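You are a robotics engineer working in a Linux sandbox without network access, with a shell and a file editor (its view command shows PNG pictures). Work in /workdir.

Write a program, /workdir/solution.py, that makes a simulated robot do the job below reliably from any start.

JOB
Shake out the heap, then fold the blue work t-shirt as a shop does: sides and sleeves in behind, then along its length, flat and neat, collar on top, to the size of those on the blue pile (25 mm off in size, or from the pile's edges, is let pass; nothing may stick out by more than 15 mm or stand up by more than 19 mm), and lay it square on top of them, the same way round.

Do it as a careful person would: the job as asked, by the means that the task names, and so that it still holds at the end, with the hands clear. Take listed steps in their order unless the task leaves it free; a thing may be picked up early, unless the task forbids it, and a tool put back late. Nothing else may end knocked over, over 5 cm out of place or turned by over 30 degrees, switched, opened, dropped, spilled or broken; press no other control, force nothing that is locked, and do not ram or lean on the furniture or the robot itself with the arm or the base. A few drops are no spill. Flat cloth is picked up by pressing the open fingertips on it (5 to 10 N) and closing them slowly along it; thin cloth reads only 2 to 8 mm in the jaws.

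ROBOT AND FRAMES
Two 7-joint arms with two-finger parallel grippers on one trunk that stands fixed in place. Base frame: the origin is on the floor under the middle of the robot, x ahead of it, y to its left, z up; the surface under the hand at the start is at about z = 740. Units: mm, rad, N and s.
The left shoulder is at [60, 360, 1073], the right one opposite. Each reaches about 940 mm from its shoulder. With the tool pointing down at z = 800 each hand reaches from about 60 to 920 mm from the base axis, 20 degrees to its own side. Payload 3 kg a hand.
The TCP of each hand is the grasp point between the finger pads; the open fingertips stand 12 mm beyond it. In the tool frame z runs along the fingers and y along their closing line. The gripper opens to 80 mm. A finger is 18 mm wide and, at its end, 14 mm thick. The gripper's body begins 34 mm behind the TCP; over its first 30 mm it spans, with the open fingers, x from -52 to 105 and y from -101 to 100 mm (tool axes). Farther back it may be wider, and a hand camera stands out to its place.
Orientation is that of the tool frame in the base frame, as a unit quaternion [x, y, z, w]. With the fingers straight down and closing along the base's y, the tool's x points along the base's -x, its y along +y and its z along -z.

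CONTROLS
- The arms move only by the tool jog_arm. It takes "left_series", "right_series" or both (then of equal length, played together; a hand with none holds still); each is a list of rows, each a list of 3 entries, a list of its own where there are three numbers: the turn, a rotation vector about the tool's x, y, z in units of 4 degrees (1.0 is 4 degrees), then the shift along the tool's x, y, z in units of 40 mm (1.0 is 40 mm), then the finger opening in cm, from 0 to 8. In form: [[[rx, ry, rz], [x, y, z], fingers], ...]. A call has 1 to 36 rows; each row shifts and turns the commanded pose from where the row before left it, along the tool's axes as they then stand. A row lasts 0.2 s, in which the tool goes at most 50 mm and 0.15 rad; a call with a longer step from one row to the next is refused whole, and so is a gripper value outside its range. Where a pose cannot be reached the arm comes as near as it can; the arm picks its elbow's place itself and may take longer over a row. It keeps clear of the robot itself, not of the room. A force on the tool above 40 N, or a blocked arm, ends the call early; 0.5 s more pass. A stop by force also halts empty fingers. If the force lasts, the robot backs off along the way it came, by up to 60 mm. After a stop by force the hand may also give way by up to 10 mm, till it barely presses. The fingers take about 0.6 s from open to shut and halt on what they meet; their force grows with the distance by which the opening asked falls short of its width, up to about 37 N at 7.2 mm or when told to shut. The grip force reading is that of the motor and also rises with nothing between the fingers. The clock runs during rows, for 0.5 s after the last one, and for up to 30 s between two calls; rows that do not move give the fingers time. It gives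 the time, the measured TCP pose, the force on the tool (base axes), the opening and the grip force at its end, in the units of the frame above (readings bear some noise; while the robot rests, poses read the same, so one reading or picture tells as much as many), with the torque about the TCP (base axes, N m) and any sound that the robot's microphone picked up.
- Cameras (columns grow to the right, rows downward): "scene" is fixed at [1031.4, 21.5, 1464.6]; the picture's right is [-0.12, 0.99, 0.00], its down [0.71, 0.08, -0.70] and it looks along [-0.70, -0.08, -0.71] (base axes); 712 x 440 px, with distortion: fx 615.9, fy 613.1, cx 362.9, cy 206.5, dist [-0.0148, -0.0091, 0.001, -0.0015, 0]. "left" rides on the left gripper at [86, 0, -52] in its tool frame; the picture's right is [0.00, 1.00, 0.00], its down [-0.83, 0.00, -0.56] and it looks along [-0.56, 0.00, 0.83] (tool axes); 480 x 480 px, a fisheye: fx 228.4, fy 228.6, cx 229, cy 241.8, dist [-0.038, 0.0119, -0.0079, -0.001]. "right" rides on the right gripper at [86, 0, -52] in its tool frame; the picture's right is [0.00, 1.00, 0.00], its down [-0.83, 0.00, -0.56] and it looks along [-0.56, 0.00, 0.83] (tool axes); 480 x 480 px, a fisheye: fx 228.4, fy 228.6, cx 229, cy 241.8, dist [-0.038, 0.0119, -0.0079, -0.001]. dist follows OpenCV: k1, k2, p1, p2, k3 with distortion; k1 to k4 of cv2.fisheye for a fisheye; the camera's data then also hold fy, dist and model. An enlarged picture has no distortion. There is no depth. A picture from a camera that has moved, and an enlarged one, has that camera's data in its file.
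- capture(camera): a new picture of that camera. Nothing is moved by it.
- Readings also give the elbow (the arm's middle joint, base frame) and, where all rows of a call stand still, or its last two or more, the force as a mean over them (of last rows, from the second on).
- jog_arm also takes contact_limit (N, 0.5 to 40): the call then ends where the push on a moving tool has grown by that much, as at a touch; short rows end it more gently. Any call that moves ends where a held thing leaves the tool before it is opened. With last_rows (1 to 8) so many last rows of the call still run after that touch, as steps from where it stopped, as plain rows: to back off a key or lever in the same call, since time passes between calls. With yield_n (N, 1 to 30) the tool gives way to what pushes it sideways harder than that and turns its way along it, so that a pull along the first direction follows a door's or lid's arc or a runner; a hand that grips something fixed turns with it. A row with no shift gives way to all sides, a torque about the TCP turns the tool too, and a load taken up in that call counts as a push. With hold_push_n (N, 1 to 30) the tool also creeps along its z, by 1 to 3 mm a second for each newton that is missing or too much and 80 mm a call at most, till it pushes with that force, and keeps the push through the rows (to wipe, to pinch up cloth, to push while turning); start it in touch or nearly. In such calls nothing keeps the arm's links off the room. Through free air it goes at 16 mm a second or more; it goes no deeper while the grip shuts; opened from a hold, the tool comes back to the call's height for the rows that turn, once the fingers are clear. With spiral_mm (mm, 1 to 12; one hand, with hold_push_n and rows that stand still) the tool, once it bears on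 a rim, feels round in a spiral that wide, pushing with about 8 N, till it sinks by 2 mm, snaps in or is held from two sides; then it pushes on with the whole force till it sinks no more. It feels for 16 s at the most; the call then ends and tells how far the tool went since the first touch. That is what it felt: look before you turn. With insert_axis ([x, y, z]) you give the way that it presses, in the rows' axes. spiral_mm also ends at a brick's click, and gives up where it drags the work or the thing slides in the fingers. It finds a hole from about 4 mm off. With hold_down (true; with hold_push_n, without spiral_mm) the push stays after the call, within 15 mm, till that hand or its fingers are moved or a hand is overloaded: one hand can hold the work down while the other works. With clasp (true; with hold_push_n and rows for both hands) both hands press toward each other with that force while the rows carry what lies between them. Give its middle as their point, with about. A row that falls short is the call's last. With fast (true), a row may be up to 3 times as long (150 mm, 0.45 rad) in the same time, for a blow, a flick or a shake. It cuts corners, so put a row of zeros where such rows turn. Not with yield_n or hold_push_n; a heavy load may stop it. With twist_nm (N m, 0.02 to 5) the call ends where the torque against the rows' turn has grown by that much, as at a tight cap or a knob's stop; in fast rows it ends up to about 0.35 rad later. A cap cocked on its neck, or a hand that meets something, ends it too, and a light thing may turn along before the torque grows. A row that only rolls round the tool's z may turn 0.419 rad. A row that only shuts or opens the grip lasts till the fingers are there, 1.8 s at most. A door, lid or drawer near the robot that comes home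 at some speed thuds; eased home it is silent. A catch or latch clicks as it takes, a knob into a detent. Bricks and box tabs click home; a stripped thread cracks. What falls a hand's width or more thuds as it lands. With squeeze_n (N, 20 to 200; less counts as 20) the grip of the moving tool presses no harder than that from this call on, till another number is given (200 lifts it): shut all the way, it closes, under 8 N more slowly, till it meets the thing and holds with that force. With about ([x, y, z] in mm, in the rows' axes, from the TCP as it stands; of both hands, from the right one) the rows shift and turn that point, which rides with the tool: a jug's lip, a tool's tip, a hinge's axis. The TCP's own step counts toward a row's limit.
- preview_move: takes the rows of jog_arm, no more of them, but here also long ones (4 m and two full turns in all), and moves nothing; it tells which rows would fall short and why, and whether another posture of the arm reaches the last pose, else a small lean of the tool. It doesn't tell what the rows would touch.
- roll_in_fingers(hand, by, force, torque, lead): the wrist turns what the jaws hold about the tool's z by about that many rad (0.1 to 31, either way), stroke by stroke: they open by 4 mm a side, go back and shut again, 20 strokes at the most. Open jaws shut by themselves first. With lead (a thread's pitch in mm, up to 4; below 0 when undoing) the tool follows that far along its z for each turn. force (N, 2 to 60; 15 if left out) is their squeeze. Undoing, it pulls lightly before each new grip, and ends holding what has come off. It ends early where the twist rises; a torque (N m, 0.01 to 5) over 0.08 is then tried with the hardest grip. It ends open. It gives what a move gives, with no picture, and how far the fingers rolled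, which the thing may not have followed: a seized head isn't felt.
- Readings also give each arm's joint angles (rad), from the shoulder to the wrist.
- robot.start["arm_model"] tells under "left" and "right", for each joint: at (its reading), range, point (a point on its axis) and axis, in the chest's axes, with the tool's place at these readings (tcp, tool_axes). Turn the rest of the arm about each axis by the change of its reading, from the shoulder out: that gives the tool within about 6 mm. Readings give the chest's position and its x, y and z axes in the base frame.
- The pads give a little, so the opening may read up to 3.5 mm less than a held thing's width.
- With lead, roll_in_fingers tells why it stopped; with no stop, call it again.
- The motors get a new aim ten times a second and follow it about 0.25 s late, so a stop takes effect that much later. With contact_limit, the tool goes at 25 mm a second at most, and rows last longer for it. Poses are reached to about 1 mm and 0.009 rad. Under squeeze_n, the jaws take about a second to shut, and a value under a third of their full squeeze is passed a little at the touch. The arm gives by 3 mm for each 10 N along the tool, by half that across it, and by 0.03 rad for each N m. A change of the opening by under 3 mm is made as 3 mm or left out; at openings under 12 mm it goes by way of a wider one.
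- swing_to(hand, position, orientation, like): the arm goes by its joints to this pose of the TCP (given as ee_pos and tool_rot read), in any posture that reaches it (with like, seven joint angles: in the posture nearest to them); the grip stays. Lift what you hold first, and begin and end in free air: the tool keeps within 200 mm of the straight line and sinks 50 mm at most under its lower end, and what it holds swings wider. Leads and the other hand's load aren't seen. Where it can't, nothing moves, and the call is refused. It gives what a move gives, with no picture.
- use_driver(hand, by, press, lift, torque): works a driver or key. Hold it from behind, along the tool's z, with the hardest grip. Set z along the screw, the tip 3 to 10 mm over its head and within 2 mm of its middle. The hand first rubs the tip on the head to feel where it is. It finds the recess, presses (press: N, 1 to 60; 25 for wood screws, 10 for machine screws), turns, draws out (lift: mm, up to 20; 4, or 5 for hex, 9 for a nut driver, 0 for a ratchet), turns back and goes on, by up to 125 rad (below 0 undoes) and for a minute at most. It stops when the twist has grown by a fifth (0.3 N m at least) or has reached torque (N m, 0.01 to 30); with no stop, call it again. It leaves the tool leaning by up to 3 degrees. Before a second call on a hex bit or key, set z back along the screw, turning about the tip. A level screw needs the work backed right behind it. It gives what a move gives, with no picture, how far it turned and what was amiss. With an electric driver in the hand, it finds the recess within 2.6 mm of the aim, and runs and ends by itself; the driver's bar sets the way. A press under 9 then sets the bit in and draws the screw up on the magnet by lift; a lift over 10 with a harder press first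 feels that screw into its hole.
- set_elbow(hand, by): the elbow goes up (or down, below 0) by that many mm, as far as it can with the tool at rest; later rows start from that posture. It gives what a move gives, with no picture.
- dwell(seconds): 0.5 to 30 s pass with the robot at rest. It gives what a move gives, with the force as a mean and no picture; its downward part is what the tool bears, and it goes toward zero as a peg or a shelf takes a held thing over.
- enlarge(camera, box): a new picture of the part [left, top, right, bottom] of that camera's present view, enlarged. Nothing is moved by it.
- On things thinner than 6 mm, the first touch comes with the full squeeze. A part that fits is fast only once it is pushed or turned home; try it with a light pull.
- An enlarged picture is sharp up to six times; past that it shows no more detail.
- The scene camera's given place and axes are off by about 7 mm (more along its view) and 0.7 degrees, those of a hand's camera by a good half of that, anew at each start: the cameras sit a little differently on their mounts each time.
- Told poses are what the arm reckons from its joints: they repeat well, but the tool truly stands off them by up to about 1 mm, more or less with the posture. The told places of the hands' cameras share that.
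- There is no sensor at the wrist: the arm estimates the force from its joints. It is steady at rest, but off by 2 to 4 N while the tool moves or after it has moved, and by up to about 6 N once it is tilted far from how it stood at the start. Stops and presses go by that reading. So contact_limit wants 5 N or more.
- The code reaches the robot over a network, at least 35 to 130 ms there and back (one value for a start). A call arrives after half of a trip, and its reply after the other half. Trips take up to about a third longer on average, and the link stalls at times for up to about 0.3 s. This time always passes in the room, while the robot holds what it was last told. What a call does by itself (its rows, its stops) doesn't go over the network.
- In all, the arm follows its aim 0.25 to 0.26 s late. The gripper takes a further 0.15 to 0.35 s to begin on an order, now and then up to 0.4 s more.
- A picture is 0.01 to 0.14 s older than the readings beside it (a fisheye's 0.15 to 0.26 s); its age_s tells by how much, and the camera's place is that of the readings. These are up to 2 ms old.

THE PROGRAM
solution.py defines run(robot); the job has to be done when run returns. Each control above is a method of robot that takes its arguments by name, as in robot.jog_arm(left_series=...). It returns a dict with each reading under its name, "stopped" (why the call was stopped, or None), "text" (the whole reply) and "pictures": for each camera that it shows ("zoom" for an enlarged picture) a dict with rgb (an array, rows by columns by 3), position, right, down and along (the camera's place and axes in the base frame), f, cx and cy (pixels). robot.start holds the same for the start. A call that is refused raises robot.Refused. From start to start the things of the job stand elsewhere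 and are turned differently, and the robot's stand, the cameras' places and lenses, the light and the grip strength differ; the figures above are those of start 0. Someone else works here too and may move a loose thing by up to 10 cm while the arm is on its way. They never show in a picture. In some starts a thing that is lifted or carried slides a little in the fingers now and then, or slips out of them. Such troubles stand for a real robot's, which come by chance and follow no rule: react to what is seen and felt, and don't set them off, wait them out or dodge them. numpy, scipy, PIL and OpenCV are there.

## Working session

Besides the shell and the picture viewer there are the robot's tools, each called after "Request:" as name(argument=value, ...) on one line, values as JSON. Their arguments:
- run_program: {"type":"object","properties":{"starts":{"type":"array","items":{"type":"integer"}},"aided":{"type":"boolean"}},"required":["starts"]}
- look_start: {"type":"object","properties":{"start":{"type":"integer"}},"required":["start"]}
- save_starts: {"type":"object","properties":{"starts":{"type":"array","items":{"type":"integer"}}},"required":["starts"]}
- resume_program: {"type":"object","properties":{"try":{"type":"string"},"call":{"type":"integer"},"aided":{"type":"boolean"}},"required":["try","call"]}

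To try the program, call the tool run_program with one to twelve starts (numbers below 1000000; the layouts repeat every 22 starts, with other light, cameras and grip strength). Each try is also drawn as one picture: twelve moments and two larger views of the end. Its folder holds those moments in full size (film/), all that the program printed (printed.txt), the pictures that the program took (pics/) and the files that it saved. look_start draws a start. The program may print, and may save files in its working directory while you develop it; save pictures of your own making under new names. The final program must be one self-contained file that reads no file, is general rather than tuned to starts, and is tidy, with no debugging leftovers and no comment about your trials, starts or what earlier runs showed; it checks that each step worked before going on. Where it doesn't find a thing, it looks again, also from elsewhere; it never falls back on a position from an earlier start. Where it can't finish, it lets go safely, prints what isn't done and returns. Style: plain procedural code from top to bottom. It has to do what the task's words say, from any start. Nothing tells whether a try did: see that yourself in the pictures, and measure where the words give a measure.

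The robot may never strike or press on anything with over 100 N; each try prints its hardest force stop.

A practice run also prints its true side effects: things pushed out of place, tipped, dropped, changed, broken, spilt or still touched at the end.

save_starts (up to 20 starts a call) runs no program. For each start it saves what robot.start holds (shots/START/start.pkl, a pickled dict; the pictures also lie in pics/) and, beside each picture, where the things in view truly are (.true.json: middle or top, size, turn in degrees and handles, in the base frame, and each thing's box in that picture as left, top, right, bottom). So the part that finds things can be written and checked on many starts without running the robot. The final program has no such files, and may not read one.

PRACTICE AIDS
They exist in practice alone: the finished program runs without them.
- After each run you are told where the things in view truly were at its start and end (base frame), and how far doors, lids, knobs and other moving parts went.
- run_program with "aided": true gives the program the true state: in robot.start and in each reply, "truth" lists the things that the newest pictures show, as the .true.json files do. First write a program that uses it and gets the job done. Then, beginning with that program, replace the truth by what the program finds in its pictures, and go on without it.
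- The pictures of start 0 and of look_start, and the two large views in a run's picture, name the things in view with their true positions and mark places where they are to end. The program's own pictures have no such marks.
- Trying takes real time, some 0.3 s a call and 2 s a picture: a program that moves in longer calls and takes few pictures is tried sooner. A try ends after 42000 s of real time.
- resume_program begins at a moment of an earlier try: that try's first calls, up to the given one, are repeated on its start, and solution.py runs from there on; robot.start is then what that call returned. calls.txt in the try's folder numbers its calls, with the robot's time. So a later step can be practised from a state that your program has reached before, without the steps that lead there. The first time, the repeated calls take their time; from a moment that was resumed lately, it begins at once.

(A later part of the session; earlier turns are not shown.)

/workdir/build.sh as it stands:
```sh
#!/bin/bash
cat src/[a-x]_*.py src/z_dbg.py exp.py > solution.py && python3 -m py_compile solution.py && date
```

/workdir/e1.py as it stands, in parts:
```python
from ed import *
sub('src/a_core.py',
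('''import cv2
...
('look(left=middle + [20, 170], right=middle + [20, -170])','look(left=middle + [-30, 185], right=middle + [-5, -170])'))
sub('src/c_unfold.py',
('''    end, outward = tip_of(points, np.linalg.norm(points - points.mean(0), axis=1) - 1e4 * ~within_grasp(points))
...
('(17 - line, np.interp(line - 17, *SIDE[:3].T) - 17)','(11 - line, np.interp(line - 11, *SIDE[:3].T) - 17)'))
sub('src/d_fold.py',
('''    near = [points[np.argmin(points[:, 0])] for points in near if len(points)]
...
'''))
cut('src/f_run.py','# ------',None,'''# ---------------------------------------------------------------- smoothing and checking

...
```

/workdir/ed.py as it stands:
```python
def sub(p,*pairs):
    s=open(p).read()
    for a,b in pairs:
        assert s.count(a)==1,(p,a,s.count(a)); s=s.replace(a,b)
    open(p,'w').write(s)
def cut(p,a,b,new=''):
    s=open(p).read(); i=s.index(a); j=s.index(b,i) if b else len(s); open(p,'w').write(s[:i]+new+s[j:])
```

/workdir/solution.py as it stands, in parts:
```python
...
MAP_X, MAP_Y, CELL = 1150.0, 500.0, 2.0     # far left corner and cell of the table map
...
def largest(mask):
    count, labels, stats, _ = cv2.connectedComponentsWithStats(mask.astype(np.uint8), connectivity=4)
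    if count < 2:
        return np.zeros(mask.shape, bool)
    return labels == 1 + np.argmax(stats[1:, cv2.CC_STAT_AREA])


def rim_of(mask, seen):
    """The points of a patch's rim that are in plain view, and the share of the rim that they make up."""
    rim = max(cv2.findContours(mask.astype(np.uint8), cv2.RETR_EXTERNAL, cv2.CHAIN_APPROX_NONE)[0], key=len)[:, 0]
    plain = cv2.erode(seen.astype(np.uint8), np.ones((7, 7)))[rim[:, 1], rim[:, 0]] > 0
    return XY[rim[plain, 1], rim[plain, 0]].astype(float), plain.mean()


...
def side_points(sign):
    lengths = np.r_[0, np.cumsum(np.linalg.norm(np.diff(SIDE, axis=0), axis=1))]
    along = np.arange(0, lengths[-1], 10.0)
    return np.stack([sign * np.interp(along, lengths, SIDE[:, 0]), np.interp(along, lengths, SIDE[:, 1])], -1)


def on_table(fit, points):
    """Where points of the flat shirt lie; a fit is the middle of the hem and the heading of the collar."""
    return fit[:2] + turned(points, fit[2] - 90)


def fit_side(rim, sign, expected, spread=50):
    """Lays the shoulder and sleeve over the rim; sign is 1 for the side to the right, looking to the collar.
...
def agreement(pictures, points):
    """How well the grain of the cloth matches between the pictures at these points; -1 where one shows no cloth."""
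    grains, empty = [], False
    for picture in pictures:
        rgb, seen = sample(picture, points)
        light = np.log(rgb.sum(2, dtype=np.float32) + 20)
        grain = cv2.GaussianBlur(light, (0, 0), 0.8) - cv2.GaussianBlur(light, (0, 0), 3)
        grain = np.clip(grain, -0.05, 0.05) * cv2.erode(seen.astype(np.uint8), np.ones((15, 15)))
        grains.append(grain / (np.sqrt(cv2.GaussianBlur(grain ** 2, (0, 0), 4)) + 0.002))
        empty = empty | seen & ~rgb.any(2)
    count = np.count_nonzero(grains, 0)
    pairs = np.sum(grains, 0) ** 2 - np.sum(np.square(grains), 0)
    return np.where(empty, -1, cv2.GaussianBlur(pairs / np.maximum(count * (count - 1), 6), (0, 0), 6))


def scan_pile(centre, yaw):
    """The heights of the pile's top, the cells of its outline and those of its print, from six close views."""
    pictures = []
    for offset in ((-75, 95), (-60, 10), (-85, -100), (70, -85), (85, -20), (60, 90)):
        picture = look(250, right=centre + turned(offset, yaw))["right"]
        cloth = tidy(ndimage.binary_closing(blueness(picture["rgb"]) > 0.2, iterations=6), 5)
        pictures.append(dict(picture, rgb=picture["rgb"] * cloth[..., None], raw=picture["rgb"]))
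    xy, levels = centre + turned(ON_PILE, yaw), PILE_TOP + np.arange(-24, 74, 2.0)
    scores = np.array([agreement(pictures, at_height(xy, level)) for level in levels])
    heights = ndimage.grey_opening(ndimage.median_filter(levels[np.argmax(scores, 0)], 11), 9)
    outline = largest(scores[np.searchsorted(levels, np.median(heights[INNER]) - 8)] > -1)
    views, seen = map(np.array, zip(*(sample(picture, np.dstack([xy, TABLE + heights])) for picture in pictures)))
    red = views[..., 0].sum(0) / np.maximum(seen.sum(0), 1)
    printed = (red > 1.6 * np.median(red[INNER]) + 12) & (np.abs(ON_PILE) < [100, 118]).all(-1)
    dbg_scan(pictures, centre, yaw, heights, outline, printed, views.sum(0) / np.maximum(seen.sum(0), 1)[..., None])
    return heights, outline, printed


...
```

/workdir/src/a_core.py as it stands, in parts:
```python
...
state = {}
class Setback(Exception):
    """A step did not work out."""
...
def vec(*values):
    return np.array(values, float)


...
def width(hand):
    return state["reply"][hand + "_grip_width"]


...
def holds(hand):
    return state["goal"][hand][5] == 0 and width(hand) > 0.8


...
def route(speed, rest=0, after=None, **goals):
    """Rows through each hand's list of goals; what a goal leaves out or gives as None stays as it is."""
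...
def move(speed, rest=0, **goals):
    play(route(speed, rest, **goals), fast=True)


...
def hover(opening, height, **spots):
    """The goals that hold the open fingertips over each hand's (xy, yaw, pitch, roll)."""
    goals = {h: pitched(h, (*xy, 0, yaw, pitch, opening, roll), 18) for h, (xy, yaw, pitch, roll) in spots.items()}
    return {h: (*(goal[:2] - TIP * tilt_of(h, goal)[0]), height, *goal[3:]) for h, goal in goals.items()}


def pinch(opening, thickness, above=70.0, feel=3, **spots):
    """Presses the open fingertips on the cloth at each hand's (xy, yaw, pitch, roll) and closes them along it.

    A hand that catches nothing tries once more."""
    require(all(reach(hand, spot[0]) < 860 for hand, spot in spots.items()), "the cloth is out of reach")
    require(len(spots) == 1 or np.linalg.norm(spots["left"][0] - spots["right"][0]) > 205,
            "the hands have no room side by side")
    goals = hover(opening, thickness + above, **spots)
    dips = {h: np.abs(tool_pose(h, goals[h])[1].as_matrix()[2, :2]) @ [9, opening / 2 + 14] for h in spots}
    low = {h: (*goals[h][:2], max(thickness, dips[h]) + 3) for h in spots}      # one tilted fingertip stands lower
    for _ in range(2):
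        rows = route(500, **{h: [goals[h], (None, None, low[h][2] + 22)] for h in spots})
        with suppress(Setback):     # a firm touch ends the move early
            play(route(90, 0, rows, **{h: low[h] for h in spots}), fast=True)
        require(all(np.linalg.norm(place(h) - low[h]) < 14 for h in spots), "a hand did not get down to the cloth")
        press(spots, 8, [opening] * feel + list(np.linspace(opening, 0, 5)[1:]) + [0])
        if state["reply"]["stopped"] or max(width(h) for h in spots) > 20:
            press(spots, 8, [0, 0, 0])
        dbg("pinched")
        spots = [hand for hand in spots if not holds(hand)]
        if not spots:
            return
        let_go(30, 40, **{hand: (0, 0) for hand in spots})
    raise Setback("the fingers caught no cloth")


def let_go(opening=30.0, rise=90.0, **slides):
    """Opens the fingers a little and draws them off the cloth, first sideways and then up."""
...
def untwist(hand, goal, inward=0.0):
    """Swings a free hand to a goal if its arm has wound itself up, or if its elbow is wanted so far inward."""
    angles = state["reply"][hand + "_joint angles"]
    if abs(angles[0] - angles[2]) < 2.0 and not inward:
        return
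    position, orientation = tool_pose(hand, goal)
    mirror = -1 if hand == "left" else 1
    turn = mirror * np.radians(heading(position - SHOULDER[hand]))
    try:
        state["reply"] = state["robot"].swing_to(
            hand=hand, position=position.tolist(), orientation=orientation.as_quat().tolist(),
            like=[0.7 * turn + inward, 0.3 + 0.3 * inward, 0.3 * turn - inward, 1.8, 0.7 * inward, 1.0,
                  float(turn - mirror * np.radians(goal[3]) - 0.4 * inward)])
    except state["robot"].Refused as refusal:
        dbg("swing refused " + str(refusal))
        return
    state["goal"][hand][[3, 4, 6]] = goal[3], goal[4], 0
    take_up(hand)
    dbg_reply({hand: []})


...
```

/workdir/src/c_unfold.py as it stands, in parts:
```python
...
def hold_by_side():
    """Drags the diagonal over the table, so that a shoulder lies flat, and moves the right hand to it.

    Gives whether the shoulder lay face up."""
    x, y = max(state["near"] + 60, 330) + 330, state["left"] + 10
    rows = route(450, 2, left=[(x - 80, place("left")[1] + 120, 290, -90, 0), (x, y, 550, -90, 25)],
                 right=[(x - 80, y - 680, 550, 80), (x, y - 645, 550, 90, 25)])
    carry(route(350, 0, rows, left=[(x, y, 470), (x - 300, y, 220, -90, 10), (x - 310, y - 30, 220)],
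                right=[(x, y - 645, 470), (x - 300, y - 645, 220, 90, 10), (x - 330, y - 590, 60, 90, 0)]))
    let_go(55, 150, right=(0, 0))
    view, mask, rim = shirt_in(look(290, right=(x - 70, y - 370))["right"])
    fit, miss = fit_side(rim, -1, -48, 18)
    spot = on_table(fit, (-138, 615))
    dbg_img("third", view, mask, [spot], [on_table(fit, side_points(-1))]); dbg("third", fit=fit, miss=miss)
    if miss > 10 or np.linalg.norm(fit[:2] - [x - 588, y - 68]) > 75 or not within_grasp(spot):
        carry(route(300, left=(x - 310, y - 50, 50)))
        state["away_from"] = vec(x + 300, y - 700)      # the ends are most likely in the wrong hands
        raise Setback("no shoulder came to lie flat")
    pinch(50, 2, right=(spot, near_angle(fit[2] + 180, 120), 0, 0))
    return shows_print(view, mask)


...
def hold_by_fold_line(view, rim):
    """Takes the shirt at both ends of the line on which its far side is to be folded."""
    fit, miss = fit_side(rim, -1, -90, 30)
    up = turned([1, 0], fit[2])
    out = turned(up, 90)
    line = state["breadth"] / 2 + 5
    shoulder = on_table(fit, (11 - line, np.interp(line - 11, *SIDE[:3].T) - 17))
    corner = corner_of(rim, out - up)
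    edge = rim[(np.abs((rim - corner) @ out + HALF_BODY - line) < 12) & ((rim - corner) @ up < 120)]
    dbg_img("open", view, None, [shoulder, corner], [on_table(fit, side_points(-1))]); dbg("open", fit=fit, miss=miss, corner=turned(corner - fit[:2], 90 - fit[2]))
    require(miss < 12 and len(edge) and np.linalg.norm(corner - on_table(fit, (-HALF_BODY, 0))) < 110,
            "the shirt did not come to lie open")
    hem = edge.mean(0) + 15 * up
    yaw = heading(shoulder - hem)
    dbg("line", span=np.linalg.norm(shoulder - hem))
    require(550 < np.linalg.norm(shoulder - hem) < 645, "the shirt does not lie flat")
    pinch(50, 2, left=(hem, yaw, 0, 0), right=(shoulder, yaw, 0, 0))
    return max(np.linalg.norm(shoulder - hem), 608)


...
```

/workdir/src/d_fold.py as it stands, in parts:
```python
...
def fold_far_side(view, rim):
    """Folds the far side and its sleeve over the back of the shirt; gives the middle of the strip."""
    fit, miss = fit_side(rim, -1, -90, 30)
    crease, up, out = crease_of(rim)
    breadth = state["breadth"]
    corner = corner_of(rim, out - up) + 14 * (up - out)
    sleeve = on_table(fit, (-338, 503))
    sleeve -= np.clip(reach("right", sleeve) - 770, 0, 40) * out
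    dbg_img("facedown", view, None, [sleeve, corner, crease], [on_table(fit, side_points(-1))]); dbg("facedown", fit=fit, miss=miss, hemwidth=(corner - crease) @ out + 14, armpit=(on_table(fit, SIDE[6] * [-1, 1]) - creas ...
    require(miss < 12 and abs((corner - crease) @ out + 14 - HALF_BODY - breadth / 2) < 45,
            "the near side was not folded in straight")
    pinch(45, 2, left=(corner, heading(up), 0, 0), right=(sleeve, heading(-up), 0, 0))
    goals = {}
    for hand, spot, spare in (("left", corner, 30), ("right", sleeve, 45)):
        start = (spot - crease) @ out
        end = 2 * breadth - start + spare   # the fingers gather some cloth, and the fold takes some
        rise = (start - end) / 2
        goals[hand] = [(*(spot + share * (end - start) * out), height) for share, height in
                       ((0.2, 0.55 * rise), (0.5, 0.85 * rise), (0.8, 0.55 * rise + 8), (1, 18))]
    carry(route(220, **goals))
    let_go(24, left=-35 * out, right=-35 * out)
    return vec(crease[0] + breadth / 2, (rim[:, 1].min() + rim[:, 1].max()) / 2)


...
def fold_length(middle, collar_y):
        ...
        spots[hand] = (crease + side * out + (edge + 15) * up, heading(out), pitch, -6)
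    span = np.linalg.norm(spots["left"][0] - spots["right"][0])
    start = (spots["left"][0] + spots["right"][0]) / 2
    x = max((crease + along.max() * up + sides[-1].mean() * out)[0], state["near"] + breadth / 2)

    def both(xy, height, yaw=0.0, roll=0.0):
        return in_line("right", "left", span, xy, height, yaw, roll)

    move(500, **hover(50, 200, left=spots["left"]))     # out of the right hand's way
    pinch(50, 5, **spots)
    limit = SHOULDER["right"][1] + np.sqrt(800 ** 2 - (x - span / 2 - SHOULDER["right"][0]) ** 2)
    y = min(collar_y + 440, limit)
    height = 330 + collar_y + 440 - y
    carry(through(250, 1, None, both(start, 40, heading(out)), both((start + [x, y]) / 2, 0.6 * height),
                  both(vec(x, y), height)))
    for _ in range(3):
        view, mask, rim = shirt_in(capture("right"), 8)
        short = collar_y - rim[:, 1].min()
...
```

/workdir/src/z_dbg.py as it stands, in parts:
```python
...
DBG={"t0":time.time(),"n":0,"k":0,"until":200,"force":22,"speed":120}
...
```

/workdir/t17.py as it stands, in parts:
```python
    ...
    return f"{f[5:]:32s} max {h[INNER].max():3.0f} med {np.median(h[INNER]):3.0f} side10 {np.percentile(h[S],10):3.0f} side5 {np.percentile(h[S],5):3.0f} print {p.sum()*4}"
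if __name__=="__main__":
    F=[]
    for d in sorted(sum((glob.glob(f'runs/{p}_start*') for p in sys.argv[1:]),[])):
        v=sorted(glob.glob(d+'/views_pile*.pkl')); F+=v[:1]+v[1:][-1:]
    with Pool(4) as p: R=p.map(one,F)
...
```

View /workdir/m.png

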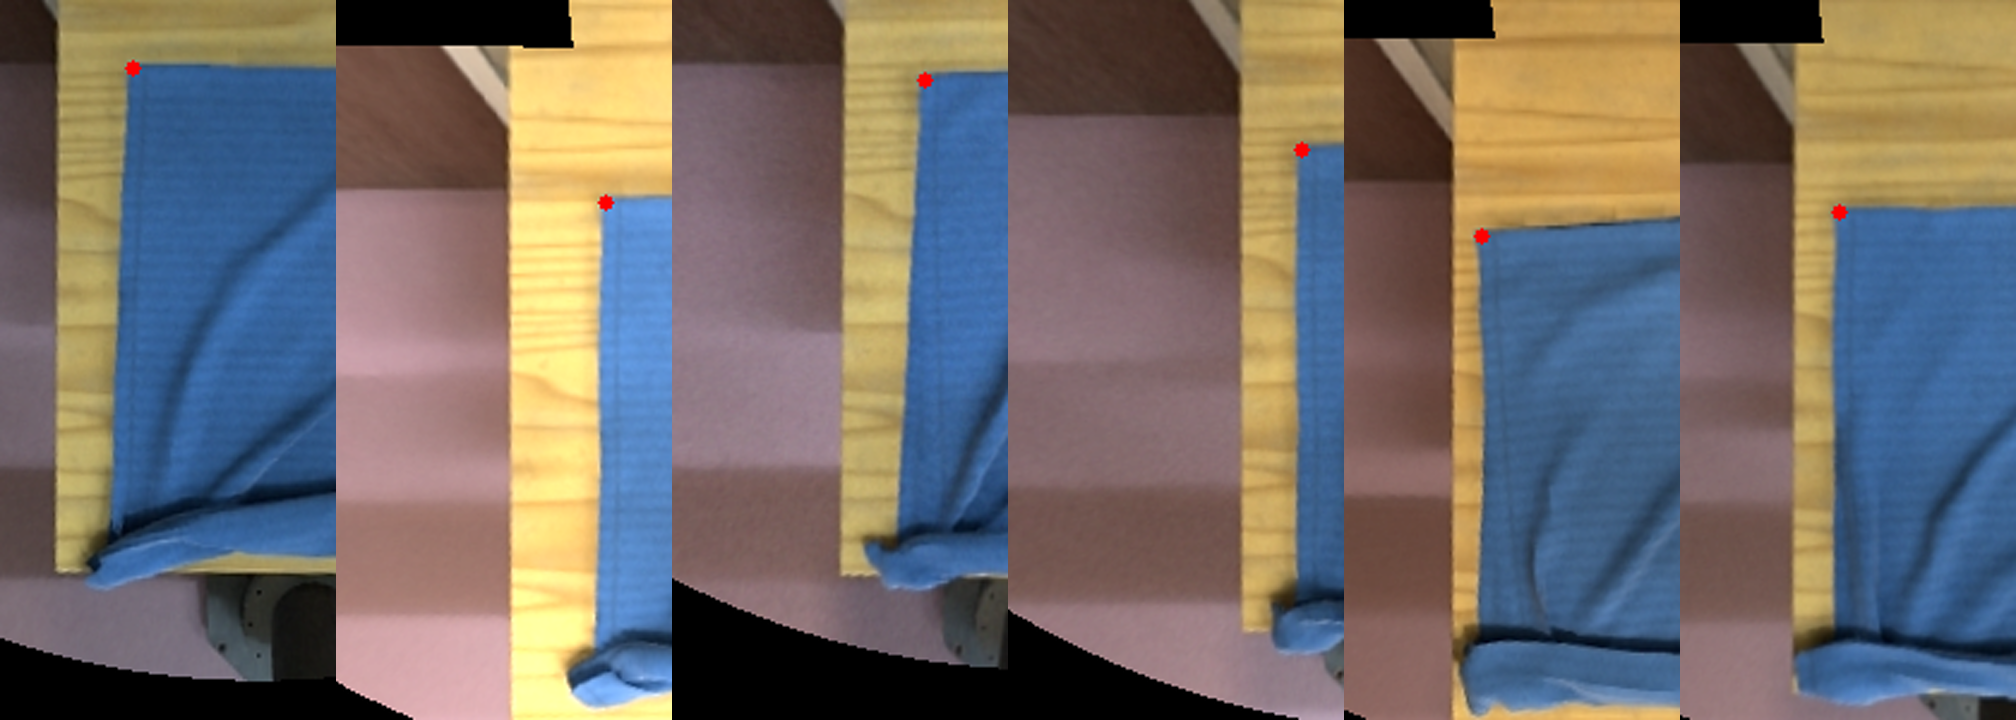

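```bash
cd /workdir && for s in 5 14 17 1 20 10 0; do echo == $s; sed -n '/^\[strip/,/^\[aim/p' runs/037_start$s/log.txt | grep -E "jog" | sed 's/ F=[^]]*]//g; s/ w=[0-9.]*//g; s/, /,/g; s/ err=[^ ]* [^ ]*//g' | cut -c1-170 | sed -n '1,2p;4,6p'; done; grep -n -B3 "^\[strip" runs/037_start5/log.txt runs/037_start14/log.txt | grep jog | sed 's/ F=[^]]*]//g; s/ w=[0-9.]*//g; s/, /,/g; s/ err=[^ ]* [^ ]*//g' | cut -c1-220; cat kin.py | head -50
```

```text
== 5
   jog t=179.3 rows=3 | l [562,180,952] q=[-0.5,0.3,0.8,2.1,-0.0,1.0,0.3] 
   jog t=182.5 rows=10 | r [339,200,758] q=[-1.2,-1.1,2.2,1.8,0.9,0.8,0.7] | l [562,180,761] q=[-0.1,0.6,0.4,2.1,-0.1,0.6,0.3] 
   jog t=192.6 rows=0 | r [340,200,756] q=[-1.2,-1.1,2.2,1.8,0.9,0.8,0.7] | l [562,177,757] q=[-0.1,0.6,0.4,2.1,-0.1,0.6,0.3] 
   jog t=195.0 rows=9 | l [555,284,1079] q=[-0.1,-0.0,0.3,2.0,0.0,1.3,0.1] | r [336,271,1043] q=[-1.1,-0.8,1.9,1.5,0.7,1.3,0.8]  !! right hand out of reach,approached as 
   jog t=197.4 rows=4 | r [336,271,1043] q=[-1.1,-0.8,1.9,1.5,0.7,1.3,0.8] 
== 14
   jog t=170.1 rows=3 | l [564,181,952] q=[-0.4,0.3,0.7,2.1,-0.0,1.0,0.3] 
   jog t=173.0 rows=10 | r [344,184,761] q=[0.5,0.9,0.7,1.8,-1.0,0.8,1.8] | l [564,184,759] q=[-0.2,0.7,0.5,2.1,-0.3,0.6,0.4] 
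   jog t=185.4 rows=9 | l [556,279,1078] q=[-1.4,0.4,1.7,2.0,-0.4,1.4,0.5] | r [336,280,1079] q=[0.5,0.6,0.9,1.4,-0.7,1.3,1.5] 
   jog t=186.4 rows=2 | l [557,288,1082] q=[-1.4,0.5,1.7,2.0,-0.4,1.4,0.5] | r [338,288,1082] q=[0.5,0.7,0.9,1.4,-0.7,1.4,1.5] 
   jog t=187.5 rows=2 | l [556,296,1082] q=[-1.4,0.5,1.7,2.0,-0.4,1.4,0.4] | r [338,296,1082] q=[0.6,0.7,0.9,1.3,-0.7,1.4,1.5] 
== 17
   jog t=165.2 rows=3 | l [567,159,952] q=[-0.4,0.3,0.8,2.1,-0.1,1.0,0.3] 
   jog t=168.5 rows=10 | r [340,159,762] q=[0.7,0.7,0.4,2.0,-0.7,0.7,1.7] | l [566,161,761] q=[-0.2,0.7,0.5,2.1,-0.3,0.7,0.5] 
   jog t=180.1 rows=9 | l [550,299,1080] q=[-1.4,0.5,1.7,2.0,-0.4,1.4,0.5] | r [328,300,1078] q=[0.8,0.6,0.6,1.3,-0.4,1.3,1.4] 
   jog t=181.3 rows=2 | l [548,308,1082] q=[-1.5,0.5,1.8,2.1,-0.4,1.4,0.5] | r [327,308,1082] q=[0.8,0.6,0.6,1.3,-0.5,1.3,1.4] 
   jog t=182.3 rows=2 | l [548,316,1082] q=[-1.5,0.5,1.8,2.1,-0.4,1.4,0.4] | r [327,316,1082] q=[0.8,0.6,0.6,1.3,-0.5,1.3,1.4] 
== 1
   jog t=159.3 rows=3 | l [567,98,952] q=[-0.2,0.4,0.7,2.0,-0.0,1.0,0.5] 
   jog t=161.9 rows=10 | r [338,112,761] q=[-1.0,-1.1,2.1,2.1,1.2,0.8,0.4] | l [565,98,761] q=[-0.1,0.7,0.5,2.0,-0.2,0.7,0.5] 
   jog t=173.0 rows=10 | l [557,295,1079] q=[-1.4,0.4,1.7,2.0,-0.4,1.4,0.4] | r [334,295,1079] q=[-1.1,-0.9,1.8,1.3,0.8,1.4,0.8] 
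   jog t=174.2 rows=2 | l [556,307,1082] q=[-1.4,0.5,1.7,2.0,-0.4,1.4,0.5] | r [333,307,1082] q=[-1.2,-1.0,1.8,1.3,0.8,1.5,0.8] 
   jog t=175.4 rows=2 | l [556,318,1082] q=[-1.4,0.5,1.7,2.0,-0.5,1.4,0.5] | r [334,319,1082] q=[-1.2,-1.0,1.8,1.2,0.8,1.5,0.8] 
== 20
   jog t=156.4 rows=3 | l [576,184,952] q=[-0.4,0.3,0.8,2.1,-0.1,1.0,0.3] 
   jog t=159.2 rows=10 | r [347,197,761] q=[0.6,0.9,0.6,1.8,-0.9,0.8,1.7] | l [576,185,761] q=[-0.3,0.7,0.5,2.1,-0.3,0.7,0.5] 
   jog t=172.1 rows=9 | l [559,294,1078] q=[-1.4,0.4,1.7,2.0,-0.3,1.4,0.4] | r [335,294,1077] q=[0.6,0.6,0.8,1.4,-0.6,1.3,1.5] 
   jog t=173.1 rows=2 | l [559,315,1082] q=[-1.4,0.5,1.7,2.0,-0.4,1.4,0.4] | r [334,314,1082] q=[0.7,0.7,0.8,1.2,-0.6,1.4,1.5] 
   jog t=174.2 rows=2 | l [558,330,1082] q=[-1.5,0.6,1.7,2.0,-0.5,1.5,0.5] | r [334,329,1082] q=[0.7,0.8,0.8,1.1,-0.7,1.4,1.5] 
== 10
   jog t=168.7 rows=3 | l [599,78,953] q=[0.1,0.4,0.4,1.8,0.1,1.1,0.4] 
   jog t=172.0 rows=10 | r [382,86,760] q=[-1.3,-0.9,2.3,2.1,0.9,0.6,0.5] | l [601,82,760] q=[0.2,0.8,0.3,1.8,-0.0,0.7,0.4] 
   jog t=183.7 rows=10 | l [592,280,1078] q=[-1.1,0.5,1.5,1.9,-0.4,1.4,0.5] | r [378,280,1078] q=[-1.3,-0.8,2.1,1.4,0.6,1.3,0.8] 
   jog t=185.9 rows=7 | l [592,64,943] q=[-0.4,0.8,1.1,1.8,-0.6,1.2,0.9] | r [378,64,943] q=[-0.8,-0.5,1.8,2.3,0.5,0.7,0.6] 
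== 0
   jog t=160.7 rows=3 | l [649,128,952] q=[0.2,0.5,0.1,1.7,0.1,1.1,0.3] 
   jog t=163.3 rows=10 | r [432,139,760] q=[0.6,0.8,0.4,1.8,-0.7,0.7,1.5] | l [650,129,761] q=[0.2,0.8,0.1,1.7,0.1,0.8,0.2] 
   jog t=172.1 rows=0 | r [434,139,757] q=[0.6,0.8,0.4,1.8,-0.7,0.7,1.5] | l [649,126,756] q=[0.2,0.8,0.1,1.7,0.1,0.8,0.2] 
   jog t=175.7 rows=10 | l [643,304,1078] q=[-1.0,0.7,1.4,1.7,-0.6,1.6,0.5] | r [428,304,1078] q=[0.8,0.8,0.5,1.0,-0.5,1.4,1.3] 
   jog t=177.0 rows=3 | l [645,334,1082] q=[-1.0,0.7,1.4,1.7,-0.6,1.6,0.4] | r [428,334,1082] q=[0.9,0.8,0.5,1.0,-0.7,1.4,1.3] 
runs/037_start5/log.txt-72-   jog t=173.2 rows=4 | l [507,169,766] q=[-0.2,0.6,0.5,2.4,-0.8,0.4,-0.6] | r [422,-326,766] q=[-0.4,0.3,0.3,2.7,-0.9,0.1,-0.8] 
runs/037_start5/log.txt-73-   jog t=175.3 rows=4 | l [471,168,855] q=[-0.5,0.2,0.9,2.5,-0.4,0.5,-0.8] | r [387,-326,855] q=[-0.7,-0.2,0.9,2.9,0.4,0.4,-1.7] 
runs/037_start5/log.txt-74-   jog t=177.6 rows=8 | l [528,45,1102] q=[-0.3,0.2,0.9,1.8,-0.0,1.4,0.6] | r [554,-310,1101] q=[-1.3,-0.2,1.3,2.0,0.2,1.4,-0.1] 
runs/037_start14/log.txt-72-   jog t=164.9 rows=4 | l [546,176,767] q=[-0.3,0.6,0.5,2.2,-0.7,0.5,-0.7] | r [419,-305,768] q=[-0.3,0.3,0.2,2.7,-0.7,0.1,-0.9] 
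runs/037_start14/log.txt-73-   jog t=166.6 rows=4 | l [511,176,857] q=[-0.5,0.3,0.8,2.4,-0.5,0.5,-0.9] | r [384,-304,857] q=[-0.4,-0.2,0.7,2.9,0.3,0.4,-1.6] 
runs/037_start14/log.txt-74-   jog t=168.8 rows=8 | l [530,45,1102] q=[-0.2,0.2,0.9,1.8,-0.0,1.4,0.6] | r [555,-311,1102] q=[-0.8,-0.1,0.9,2.0,0.1,1.4,0.0] 
import pickle, numpy as np
from scipy.spatial.transform import Rotation as Rot
from lib0 import down
ST=pickle.load(open('/workdir/shots/0/start.pkl','rb')); AM=ST['arm_model']
def rod(a,t):
    K=np.array([[0,-a[2],a[1]],[a[2],0,-a[0]],[-a[1],a[0],0]]); return np.eye(3)+np.sin(t)*K+(1-np.cos(t))*K@K
def fk(h,q):
    m=AM[h]; R=np.eye(3); t=np.array([0,0,1073.]); pts=[];axs=[]
    for a,p,d in zip(np.array(m['axis']),np.array(m['point']),np.asarray(q)-m['at']):
        a=a/np.linalg.norm(a)
        pts.append(R@p+t); axs.append(R@a); Q=rod(a,d); t=t+R@(p-Q@p); R=R@Q
    return R@m['tcp']+t, R@np.array(m['tool_axes']).T, np.array(pts), np.array(axs)
def ik(h,p,R,q,it=40):
    q=np.array(q,float); rng=np.array(AM[h]['range']); R=R.as_matrix(); q0=np.array([0.1,0,0.1,2,0,1.1,0.2])
    for i in range(it):
        t,Q,pts,axs=fk(h,q)
        e=np.r_[(np.asarray(p)-t)/300,Rot.from_matrix(R@Q.T).as_rotvec()]
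        if np.abs(e).max()<1e-3 and i>2: break
        J=np.vstack([np.cross(axs,t-pts).T/300,axs.T])
        free=np.ones(7)
        for _ in range(2):
            Jf=J*free; Ji=Jf.T@np.linalg.inv(Jf@Jf.T+1e-3*np.eye(6))
            mid=rng.mean(1); g=-0.05*((q-mid)/(rng[:,1]-mid))**5
            dq=Ji@e+(np.eye(7)-Ji@Jf)@(g*free)
            free=free*~(((q<=rng[:,0])&(dq<0))|((q>=rng[:,1])&(dq>0)))
        q=np.clip(q+dq*min(1,0.3/np.abs(dq).max()),rng[:,0],rng[:,1])
    return q,np.linalg.norm(e[:3])*300,np.degrees(np.linalg.norm(e[3:]))
def track(h,goals,q=None,verbose=True):
    from lib0 import line
    q=np.array(AM[h]['at']) if q is None else q; out=[]
    for p,R in goals:
        t,Q,_,_=fk(h,q); Q=Rot.from_matrix(Q); worst=0
        n=int(max(np.linalg.norm(t-p)/80,(Q.inv()*R).magnitude()/0.25))+1
        for a,b,_ in line(t,Q,p,R,0,n):
            q,e,r=ik(h,a,b,q,15); worst=max(worst,e+3*r)
        q,e,r=ik(h,p,R,q)
        out.append((e,r,worst))
        if verbose: print(h,np.round(p),'err',round(e,1),round(r,1),'worst',round(worst),np.round(q,2),'elbow',np.round(fk(h,q)[2][3]))
    return q,out
```

```bash
cd /workdir && cp -r src old/src037 && python3 - <<'E'
from ed import *
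sub('src/a_core.py',
("0.3 + 0.3 * inward,","0.3 + 0.3 * abs(inward),"),
("or if its elbow is wanted so far inward.","or if its elbow is wanted inward or outward."),
("def pinch(opening, thickness, above=70.0, feel=3, **spots):","def pinch(opening, thickness, above=70.0, feel=3, least=0.8, **spots):"),
("A hand that catches nothing tries once more.","A hand that catches less than the least thickness tries once more."),
("""        spots = [hand for hand in spots if not holds(hand)]
        if not spots:
            return
        let_go(30, 40, **{hand: (0, 0) for hand in spots})
""","""        spots = [hand for hand in spots if width(hand) <= wanted]
        if not spots:
            return
        let_go(30, 40, **{hand: (0, 0) for hand in spots})
"""),
("""    for _ in range(2):
        rows = route(500, **{h: [goals""","""    for wanted in (least, 0.8):
        rows = route(500, **{h: [goals"""))
sub('src/c_unfold.py',
("pinch(50, 2, left=(hem, yaw, 0, 0), right=(shoulder, yaw, 0, 0))","pinch(50, 2, least=2.7, left=(hem, yaw, 0, 0), right=(shoulder, yaw, 0, 0))     # both front and back"))
sub('src/d_fold.py',
("""    move(500, **hover(50, 200, left=spots["left"]))     # out of the right hand's way
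""","""    untwist("left", hover(50, 200, left=spots["left"])["left"], -1.2)       # out of the right arm's way
    untwist("right", state["goal"]["right"])
"""))
E
./build.sh; cat > t18.py <<'E'
import sys,glob,pickle,numpy as np
from multiprocessing import Pool
src=open('solution.py').read()
V={'old':src,
'mask':src.replace("cv2.erode(seen.astype(np.uint8), np.ones((15, 15)))","cv2.erode((seen & rgb.any(2)).astype(np.uint8), np.ones((15, 15)))"),
'dx':src.replace("cv2.GaussianBlur(light, (0, 0), 0.8) - cv2.GaussianBlur(light, (0, 0), 3)","cv2.GaussianBlur(light, (0, 0), 0.8) - cv2.GaussianBlur(light, (0, 0), 3, sigmaY=0.8)")}
G={}
for k,s in V.items(): G[k]={}; exec(s,G[k])
def one(f):
    P,c,T,yaw=pickle.load(open(f,'rb')); out=[]
    for k,g in G.items():
        it=iter(P); g['look']=lambda *a,**k:{"right":(lambda p:dict(p,rgb=p["raw"]))(next(it))}; g['dbg_scan']=lambda *a:0
        h,o,p=g['scan_pile'](c,yaw); I=g['INNER']; m=np.median(h[I])
        out.append(f"{k} med {m-47:3.0f} +{h[I].max()-m:2.0f} {np.percentile(h[g['FLANKS']],10)-m:3.0f} {h[I].min()-m:3.0f}")
    return f"{f[5:-4].replace('views_pile',''):14s} true {[int(x['top_z']-787) for x in T or [] if 'top_z' in x]} "+' | '.join(out)
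if __name__=="__main__":
    F=[]
    for d in sorted(sum((glob.glob(f'runs/{p}*') for p in sys.argv[1:]),[])):
        v=sorted(glob.glob(d+'/views_pile*.pkl')); F+=v[:2]+v[2:][-1:]
    with Pool(4) as p: print('\n'.join(p.map(one,F)))
E
time python3 t18.py 037 032_start1[0467]
```

```text
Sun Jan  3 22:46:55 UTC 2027
032_start10/1  true [-5] old med -18 + 6  -2  -6 | mask med -18 + 6  -2  -6 | dx med -18 + 6  -2  -6
032_start10/2  true [59] old med  20 +28 -22 -38 | mask med  22 +24 -22 -40 | dx med  20 +26 -22 -38
032_start10/6  true [41] old med  14 +14 -14 -26 | mask med  14 +14 -14 -38 | dx med  14 +14 -14 -24
032_start14/1  true [-7] old med  -8 +52   0 -14 | mask med  -8 + 4   0 -16 | dx med  -8 + 4   0 -12
032_start14/2  true [46] old med  20 +18  -4 -18 | mask med  20 +16  -4 -32 | dx med  20 +14  -4 -32
032_start14/6  true [46] old med  18 +18  -2 -18 | mask med  18 +18  -2 -30 | dx med  18 +18  -2 -30
032_start16/1  true [2] old med  -6 +54  -2 -14 | mask med  -6 + 6  -2 -12 | dx med  -6 + 6  -2 -14
032_start16/2  true [41] old med  22 +16  -2 -26 | mask med  22 +18  -2 -44 | dx med  22 +16  -4 -28
032_start16/3  true [32] old med  20 + 8  -2 -20 | mask med  20 +10  -2 -38 | dx med  20 + 8  -2 -38
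032_start17/1  true [-9] old med  -6 +40   0 -12 | mask med  -6 + 4   0 -12 | dx med  -6 + 2   0 -12
032_start17/2  true [60] old med  22 +20  -4 -18 | mask med  22 +22  -4 -30 | dx med  22 +20  -4 -26
032_start17/6  true [59] old med  18 +20  -2 -12 | mask med  18 +22  -2 -36 | dx med  18 +20   0 -10
037_start0/1   true [-7] old med  -4 + 4  -2 -14 | mask med  -4 + 2  -2 -12 | dx med  -4 + 2  -4 -14
037_start0/2   true [45] old med  24 + 8  -6 -32 | mask med  24 + 8  -6 -44 | dx med  24 +10  -6 -42
037_start0/3   true [34] old med  20 +10  -2 -36 | mask med  20 +10  -2 -44 | dx med  20 + 8  -2 -42
037_start1/1   true [2] old med -10 + 6  -2 -12 | mask med -10 + 6  -2 -12 | dx med -10 + 6  -2 -12
037_start1/2   true [41] old med  16 +16  -2 -18 | mask med  18 +14  -4 -28 | dx med  18 +14  -2 -28
037_start1/4   true [34] old med  14 +12   0 -14 | mask med  14 +12   0 -38 | dx med  14 +12   0 -14
037_start10/1  true [-10] old med -16 + 4  -4  -8 | mask med -16 + 4  -2  -8 | dx med -16 + 4  -4  -8
037_start10/2  true [47] old med  16 +16  -2 -32 | mask med  16 +16  -4 -32 | dx med  16 +16  -2 -34
037_start10/4  true [33] old med  10 +10   0 -30 | mask med  10 +10   0 -34 | dx med  10 +10   0 -32
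037_start14/1  true [-5] old med  -8 +60   0 -14 | mask med  -8 + 4   0 -16 | dx med  -8 + 6  -2 -10
037_start14/2  true [43] old med  20 +14  -4 -14 | mask med  20 +14  -4 -32 | dx med  20 +14  -4 -36
037_start14/3  true [31] old med  16 + 8  -2  -8 | mask med  16 +10  -2 -38 | dx med  16 + 8  -2 -32
037_start15/1  true [-4] old med  -8 + 4   0 -12 | mask med  -8 + 6   0 -10 | dx med  -8 + 4   0 -14
037_start15/2  true [47] old med  24 +10  -4 -24 | mask med  24 +10  -4 -48 | dx med  24 +10  -4 -36
037_start15/4  true [32] old med  16 +10  -2 -14 | mask med  16 +12  -2 -34 | dx med  16 +12  -2 -14
037_start17/1  true [-2] old med  -6 +58  -2 -14 | mask med  -6 + 2  -2 -16 | dx med  -6 + 2  -2 -14
037_start17/2  true [44] old med  20 +12  -2 -20 | mask med  22 +12  -4 -34 | dx med  20 +12  -2 -20
037_start17/4  true [29] old med  18 + 8  -2 -12 | mask med  18 +10  -2 -36 | dx med  18 + 8   0 -34
037_start19/1  true [-4] old med  -8 + 6   0 -14 | mask med  -8 + 4   0 -12 | dx med  -6 + 2  -2 -14
037_start19/2  true [45] old med  22 + 8  -8 -46 | mask med  22 +12  -6 -46 | dx med  22 + 8  -6 -46
037_start19/3  true [30] old med  18 + 6  -4 -42 | mask med  18 + 6  -4 -36 | dx med  18 + 6  -4 -28
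037_start20/1  true [4] old med  -8 +52  -2 -16 | mask med -10 + 4   0 -12 | dx med  -8 + 2  -2 -14
037_start20/2  true [50] old med  18 +34  -4 -18 | mask med  18 +20  -4 -30 | dx med  18 +22  -4 -36
037_start20/6  true [33] old med  16 +34  -2 -18 | mask med  16 + 8  -2 -40 | dx med  16 + 8  -2 -30
real	1m9.960s
user	2m16.121s
sys	0m1.741s
```

```bash
cd /workdir && python3 - <<'E'
from ed import *
sub('src/f_run.py',("cv2.GaussianBlur(light, (0, 0), 0.8) - cv2.GaussianBlur(light, (0, 0), 3)\n","cv2.GaussianBlur(light, (0, 0), 0.8) - cv2.GaussianBlur(light, (0, 0), 3, sigmaY=0.8)\n"))
E
./build.sh; grep -c "^\[heap" runs/0[23]*/log.txt | grep -v ":[01]$"; cat > t19.py <<'E'
import sys,glob,os; exec(open('solution.py').read()); ims=[]
for d in sys.argv[1:]:
    for f in sorted(glob.glob(d+'/d*_heap.png'))[(0 if not ims else 1):]:
        im=cv2.imread(f); g=(im[...,1]==255)&(im[...,0]==0)&(im[...,2]==0); seen=im.any(2)
        mask=largest(ndimage.binary_fill_holes(g|((im[...,2]==255)&(im[...,0]==0)))); rim=rim_of(mask,seen)[0]
        if len(rim)<30: continue
        t=time.time(); R=[(*fit_side(rim,s,0,180),s) for s in(-1,1)]; fit,miss,s=min(R,key=lambda r:r[1])
        px=lambda p:(int(round((MAP_Y-p[1])/CELL)),int(round((MAP_X-p[0])/CELL)))
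        cv2.polylines(im,[np.array([px(p) for p in on_table(fit,side_points(s))])],False,(0,255,255),2)
        im=im[100:480,70:520].copy(); cv2.putText(im,f"{f[5:-9]} {R[0][1]:.1f} {R[1][1]:.1f}",(5,18),0,0.65,(0,0,255),2); ims.append(cv2.resize(im,None,fx=.72,fy=.72,interpolation=cv2.INTER_AREA))
print(time.time()-t)
while len(ims)%6: ims.append(ims[0]*0)
cv2.imwrite('m.png',np.vstack([np.hstack(ims[i:i+6]) for i in range(0,len(ims),6)]))
E
python3 t19.py $(grep -c "^\[heap" runs/0[23]*/log.txt | grep -v ":[01]$" | sed 's/.log.txt.*//')
```

```text
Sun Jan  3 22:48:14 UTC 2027
runs/028_start15/log.txt:4
runs/028_start16/log.txt:9
runs/028_start5/log.txt:7
runs/029_start16/log.txt:3
runs/029_start5/log.txt:4
runs/037_start8/log.txt:3
0.07996845245361328
```

View /workdir/m.png

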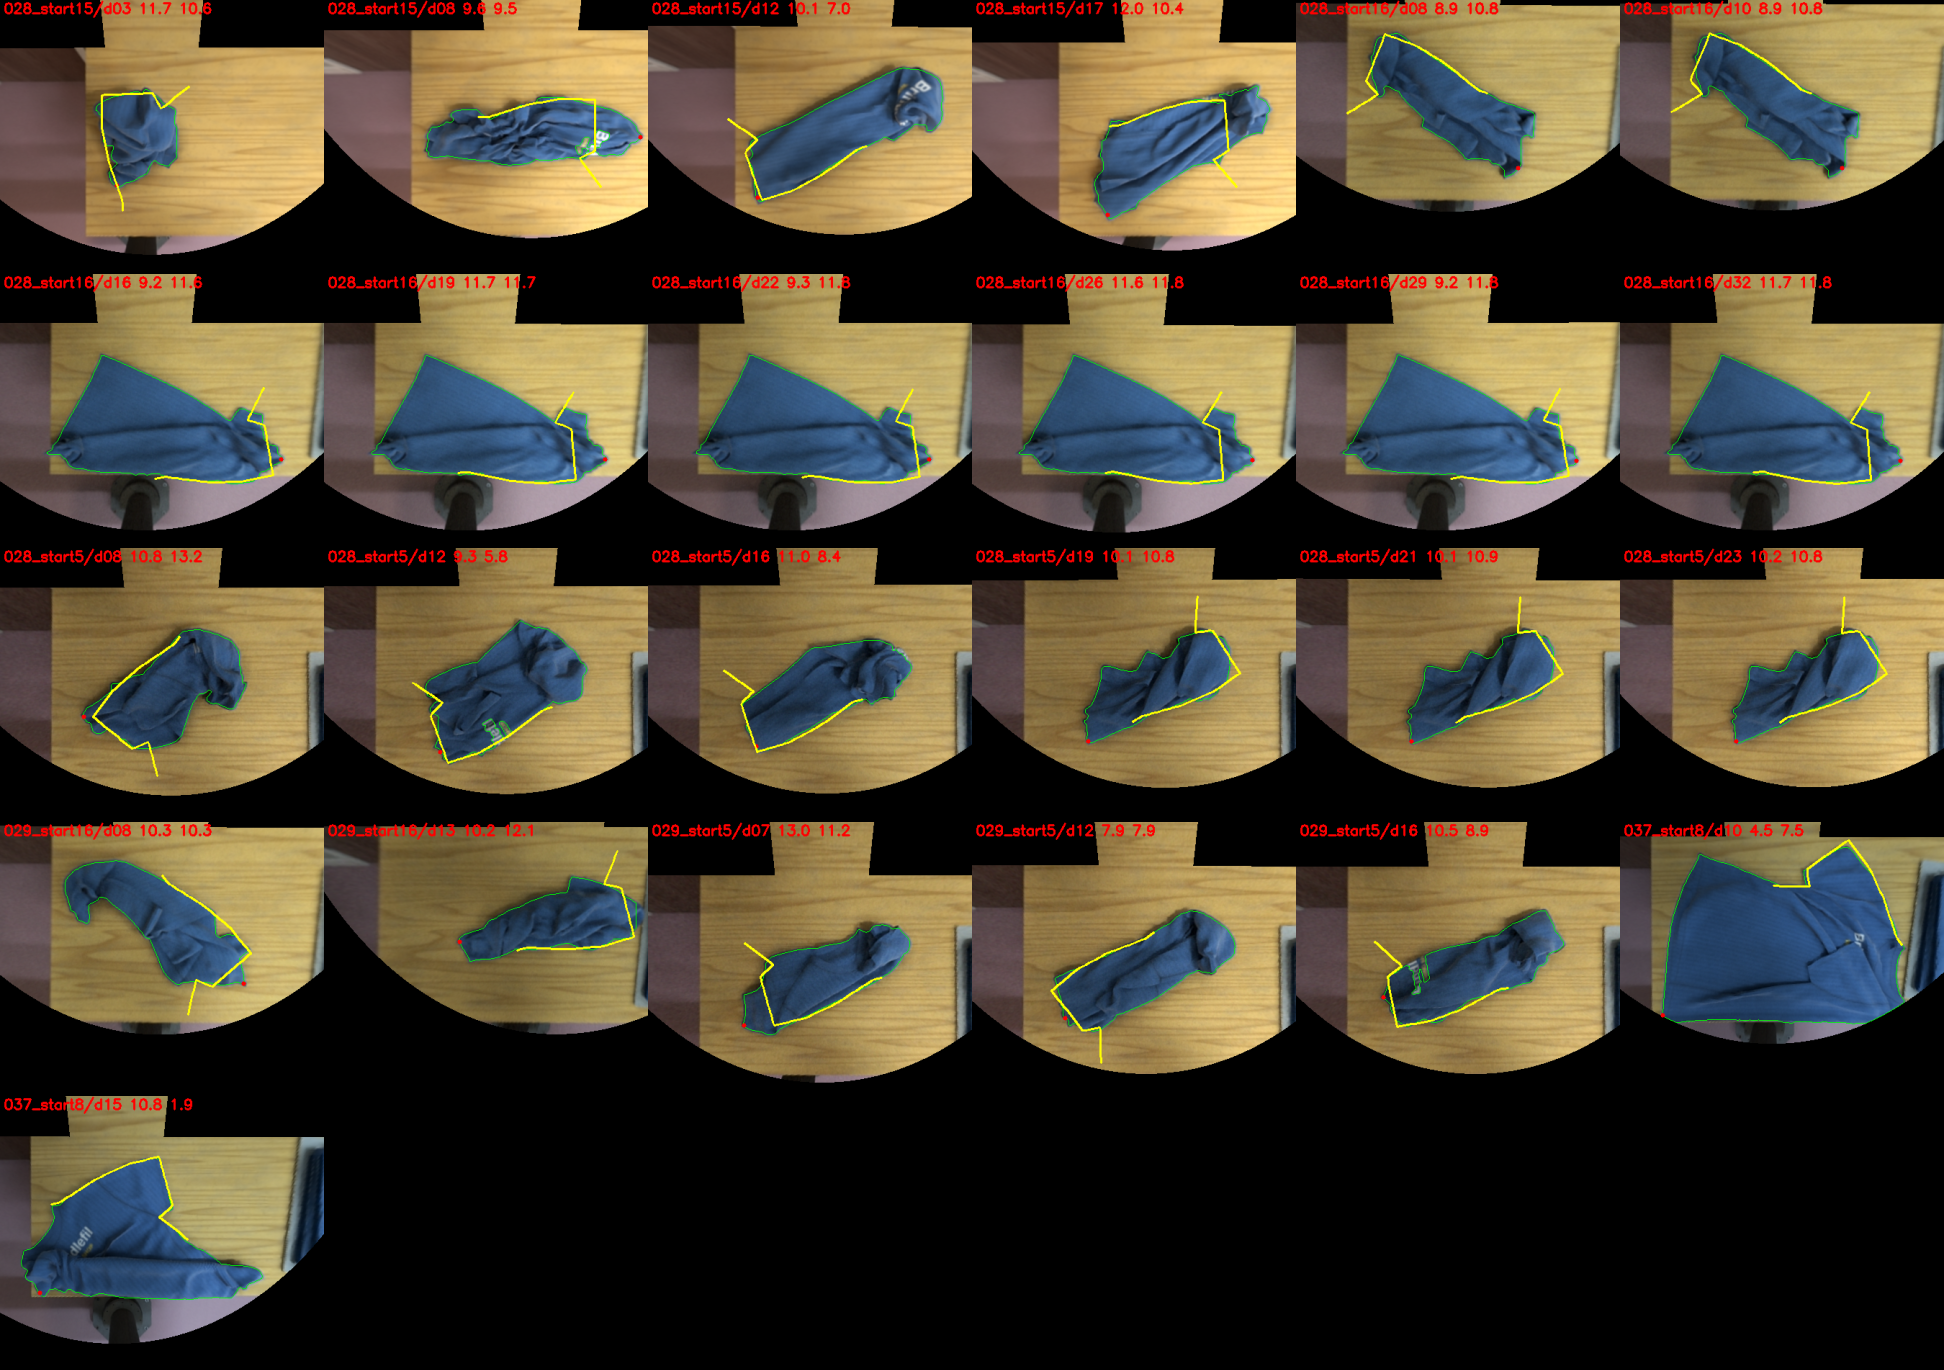

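```bash
cd /workdir && cat exp029.py; python3 - <<'E'
from ed import *
sub('src/c_unfold.py',
("""        state["away_from"] = vec(x + 300, y - 700)      # the ends are most likely in the wrong hands
""",""),
("""    let_go(55, 150, right=(0, 0))
""","""    let_go(55, 150, right=(0, 0))
    state["away_from"] = vec(-3000, y - 320)    # from here on the farthest tip is the one to begin anew with
"""),
("< 810))","< 830))"))
sub('src/d_fold.py',
("""    let_go(24, left=-35 * out, right=-35 * out)
""","""    let_go(24, left=-35 * out, right=-35 * out)
    state["away_from"] = None
"""))
E
cat > exp.py <<'E'
class Enough(BaseException): pass
DBG["until"]=750
real_dbg, real_run = dbg, run
CASES={(380,274):"open",(344,174):"span",(242,236):"strip",(344,80):"lifted",(292,176):"smooth",(336,272):"hang",(284,228):"facedown"}
def dbg(tag,*a,**k):
    real_dbg(tag,*a,**k)
    if "left" not in state: return
    case=CASES[min(CASES,key=lambda c:abs(c[0]-state["near"])+abs(c[1]-state["left"]))]
    if tag=="third": DBG["lines"]=0
    if tag=="line": DBG["lines"]+=1
    if tag==case and not DBG.get("done"):
        DBG["done"]=True
        if case=="span": let_go(40,10,left=(0,0))
        if case=="hang": let_go(40,10,right=(0,0))
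        raise Setback("injected at "+case)
    if tag=="drawn" and DBG.get("done") and DBG["lines"]==2: raise Enough()
def run(robot):
    with suppress(Enough): real_run(robot)
E
cp exp.py exp038.py; ./build.sh
```

```text
real_lay, real_side = lay_sideways, hold_by_side
def role():
    for k,v in {(242,236):'A',(386,230):'B'}.items():
        if abs(state["near"]-k[0])<8 and abs(state["left"]-k[1])<5: return v
def lay_sideways(span, yaw):
    if not role(): return real_lay(span, yaw)
    DBG["until"]=330; DBG["f"]=DBG.get("f",'ABC'.index(role())-1)+1
    x=max(state["near"]+25,320)+240; y=min(state["left"]-45,(state["left"]+state["pile_left"]+640)/2)
    carry(through(450,0,None,{"left":(x,y,400,-90,0),"right":(x,y-440,400,yaw,0)},{"left":(x,y,600,-90,0),"right":(x,y-545,600,yaw,0)}))
    dbg("!! RECOVERED")
    hands=[("left",),("right",),HANDS][DBG["f"]%3]
    let_go(40,5,**{h:(0,0) for h in hands})
    raise Setback("test drop "+str(hands))
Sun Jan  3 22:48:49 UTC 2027
```

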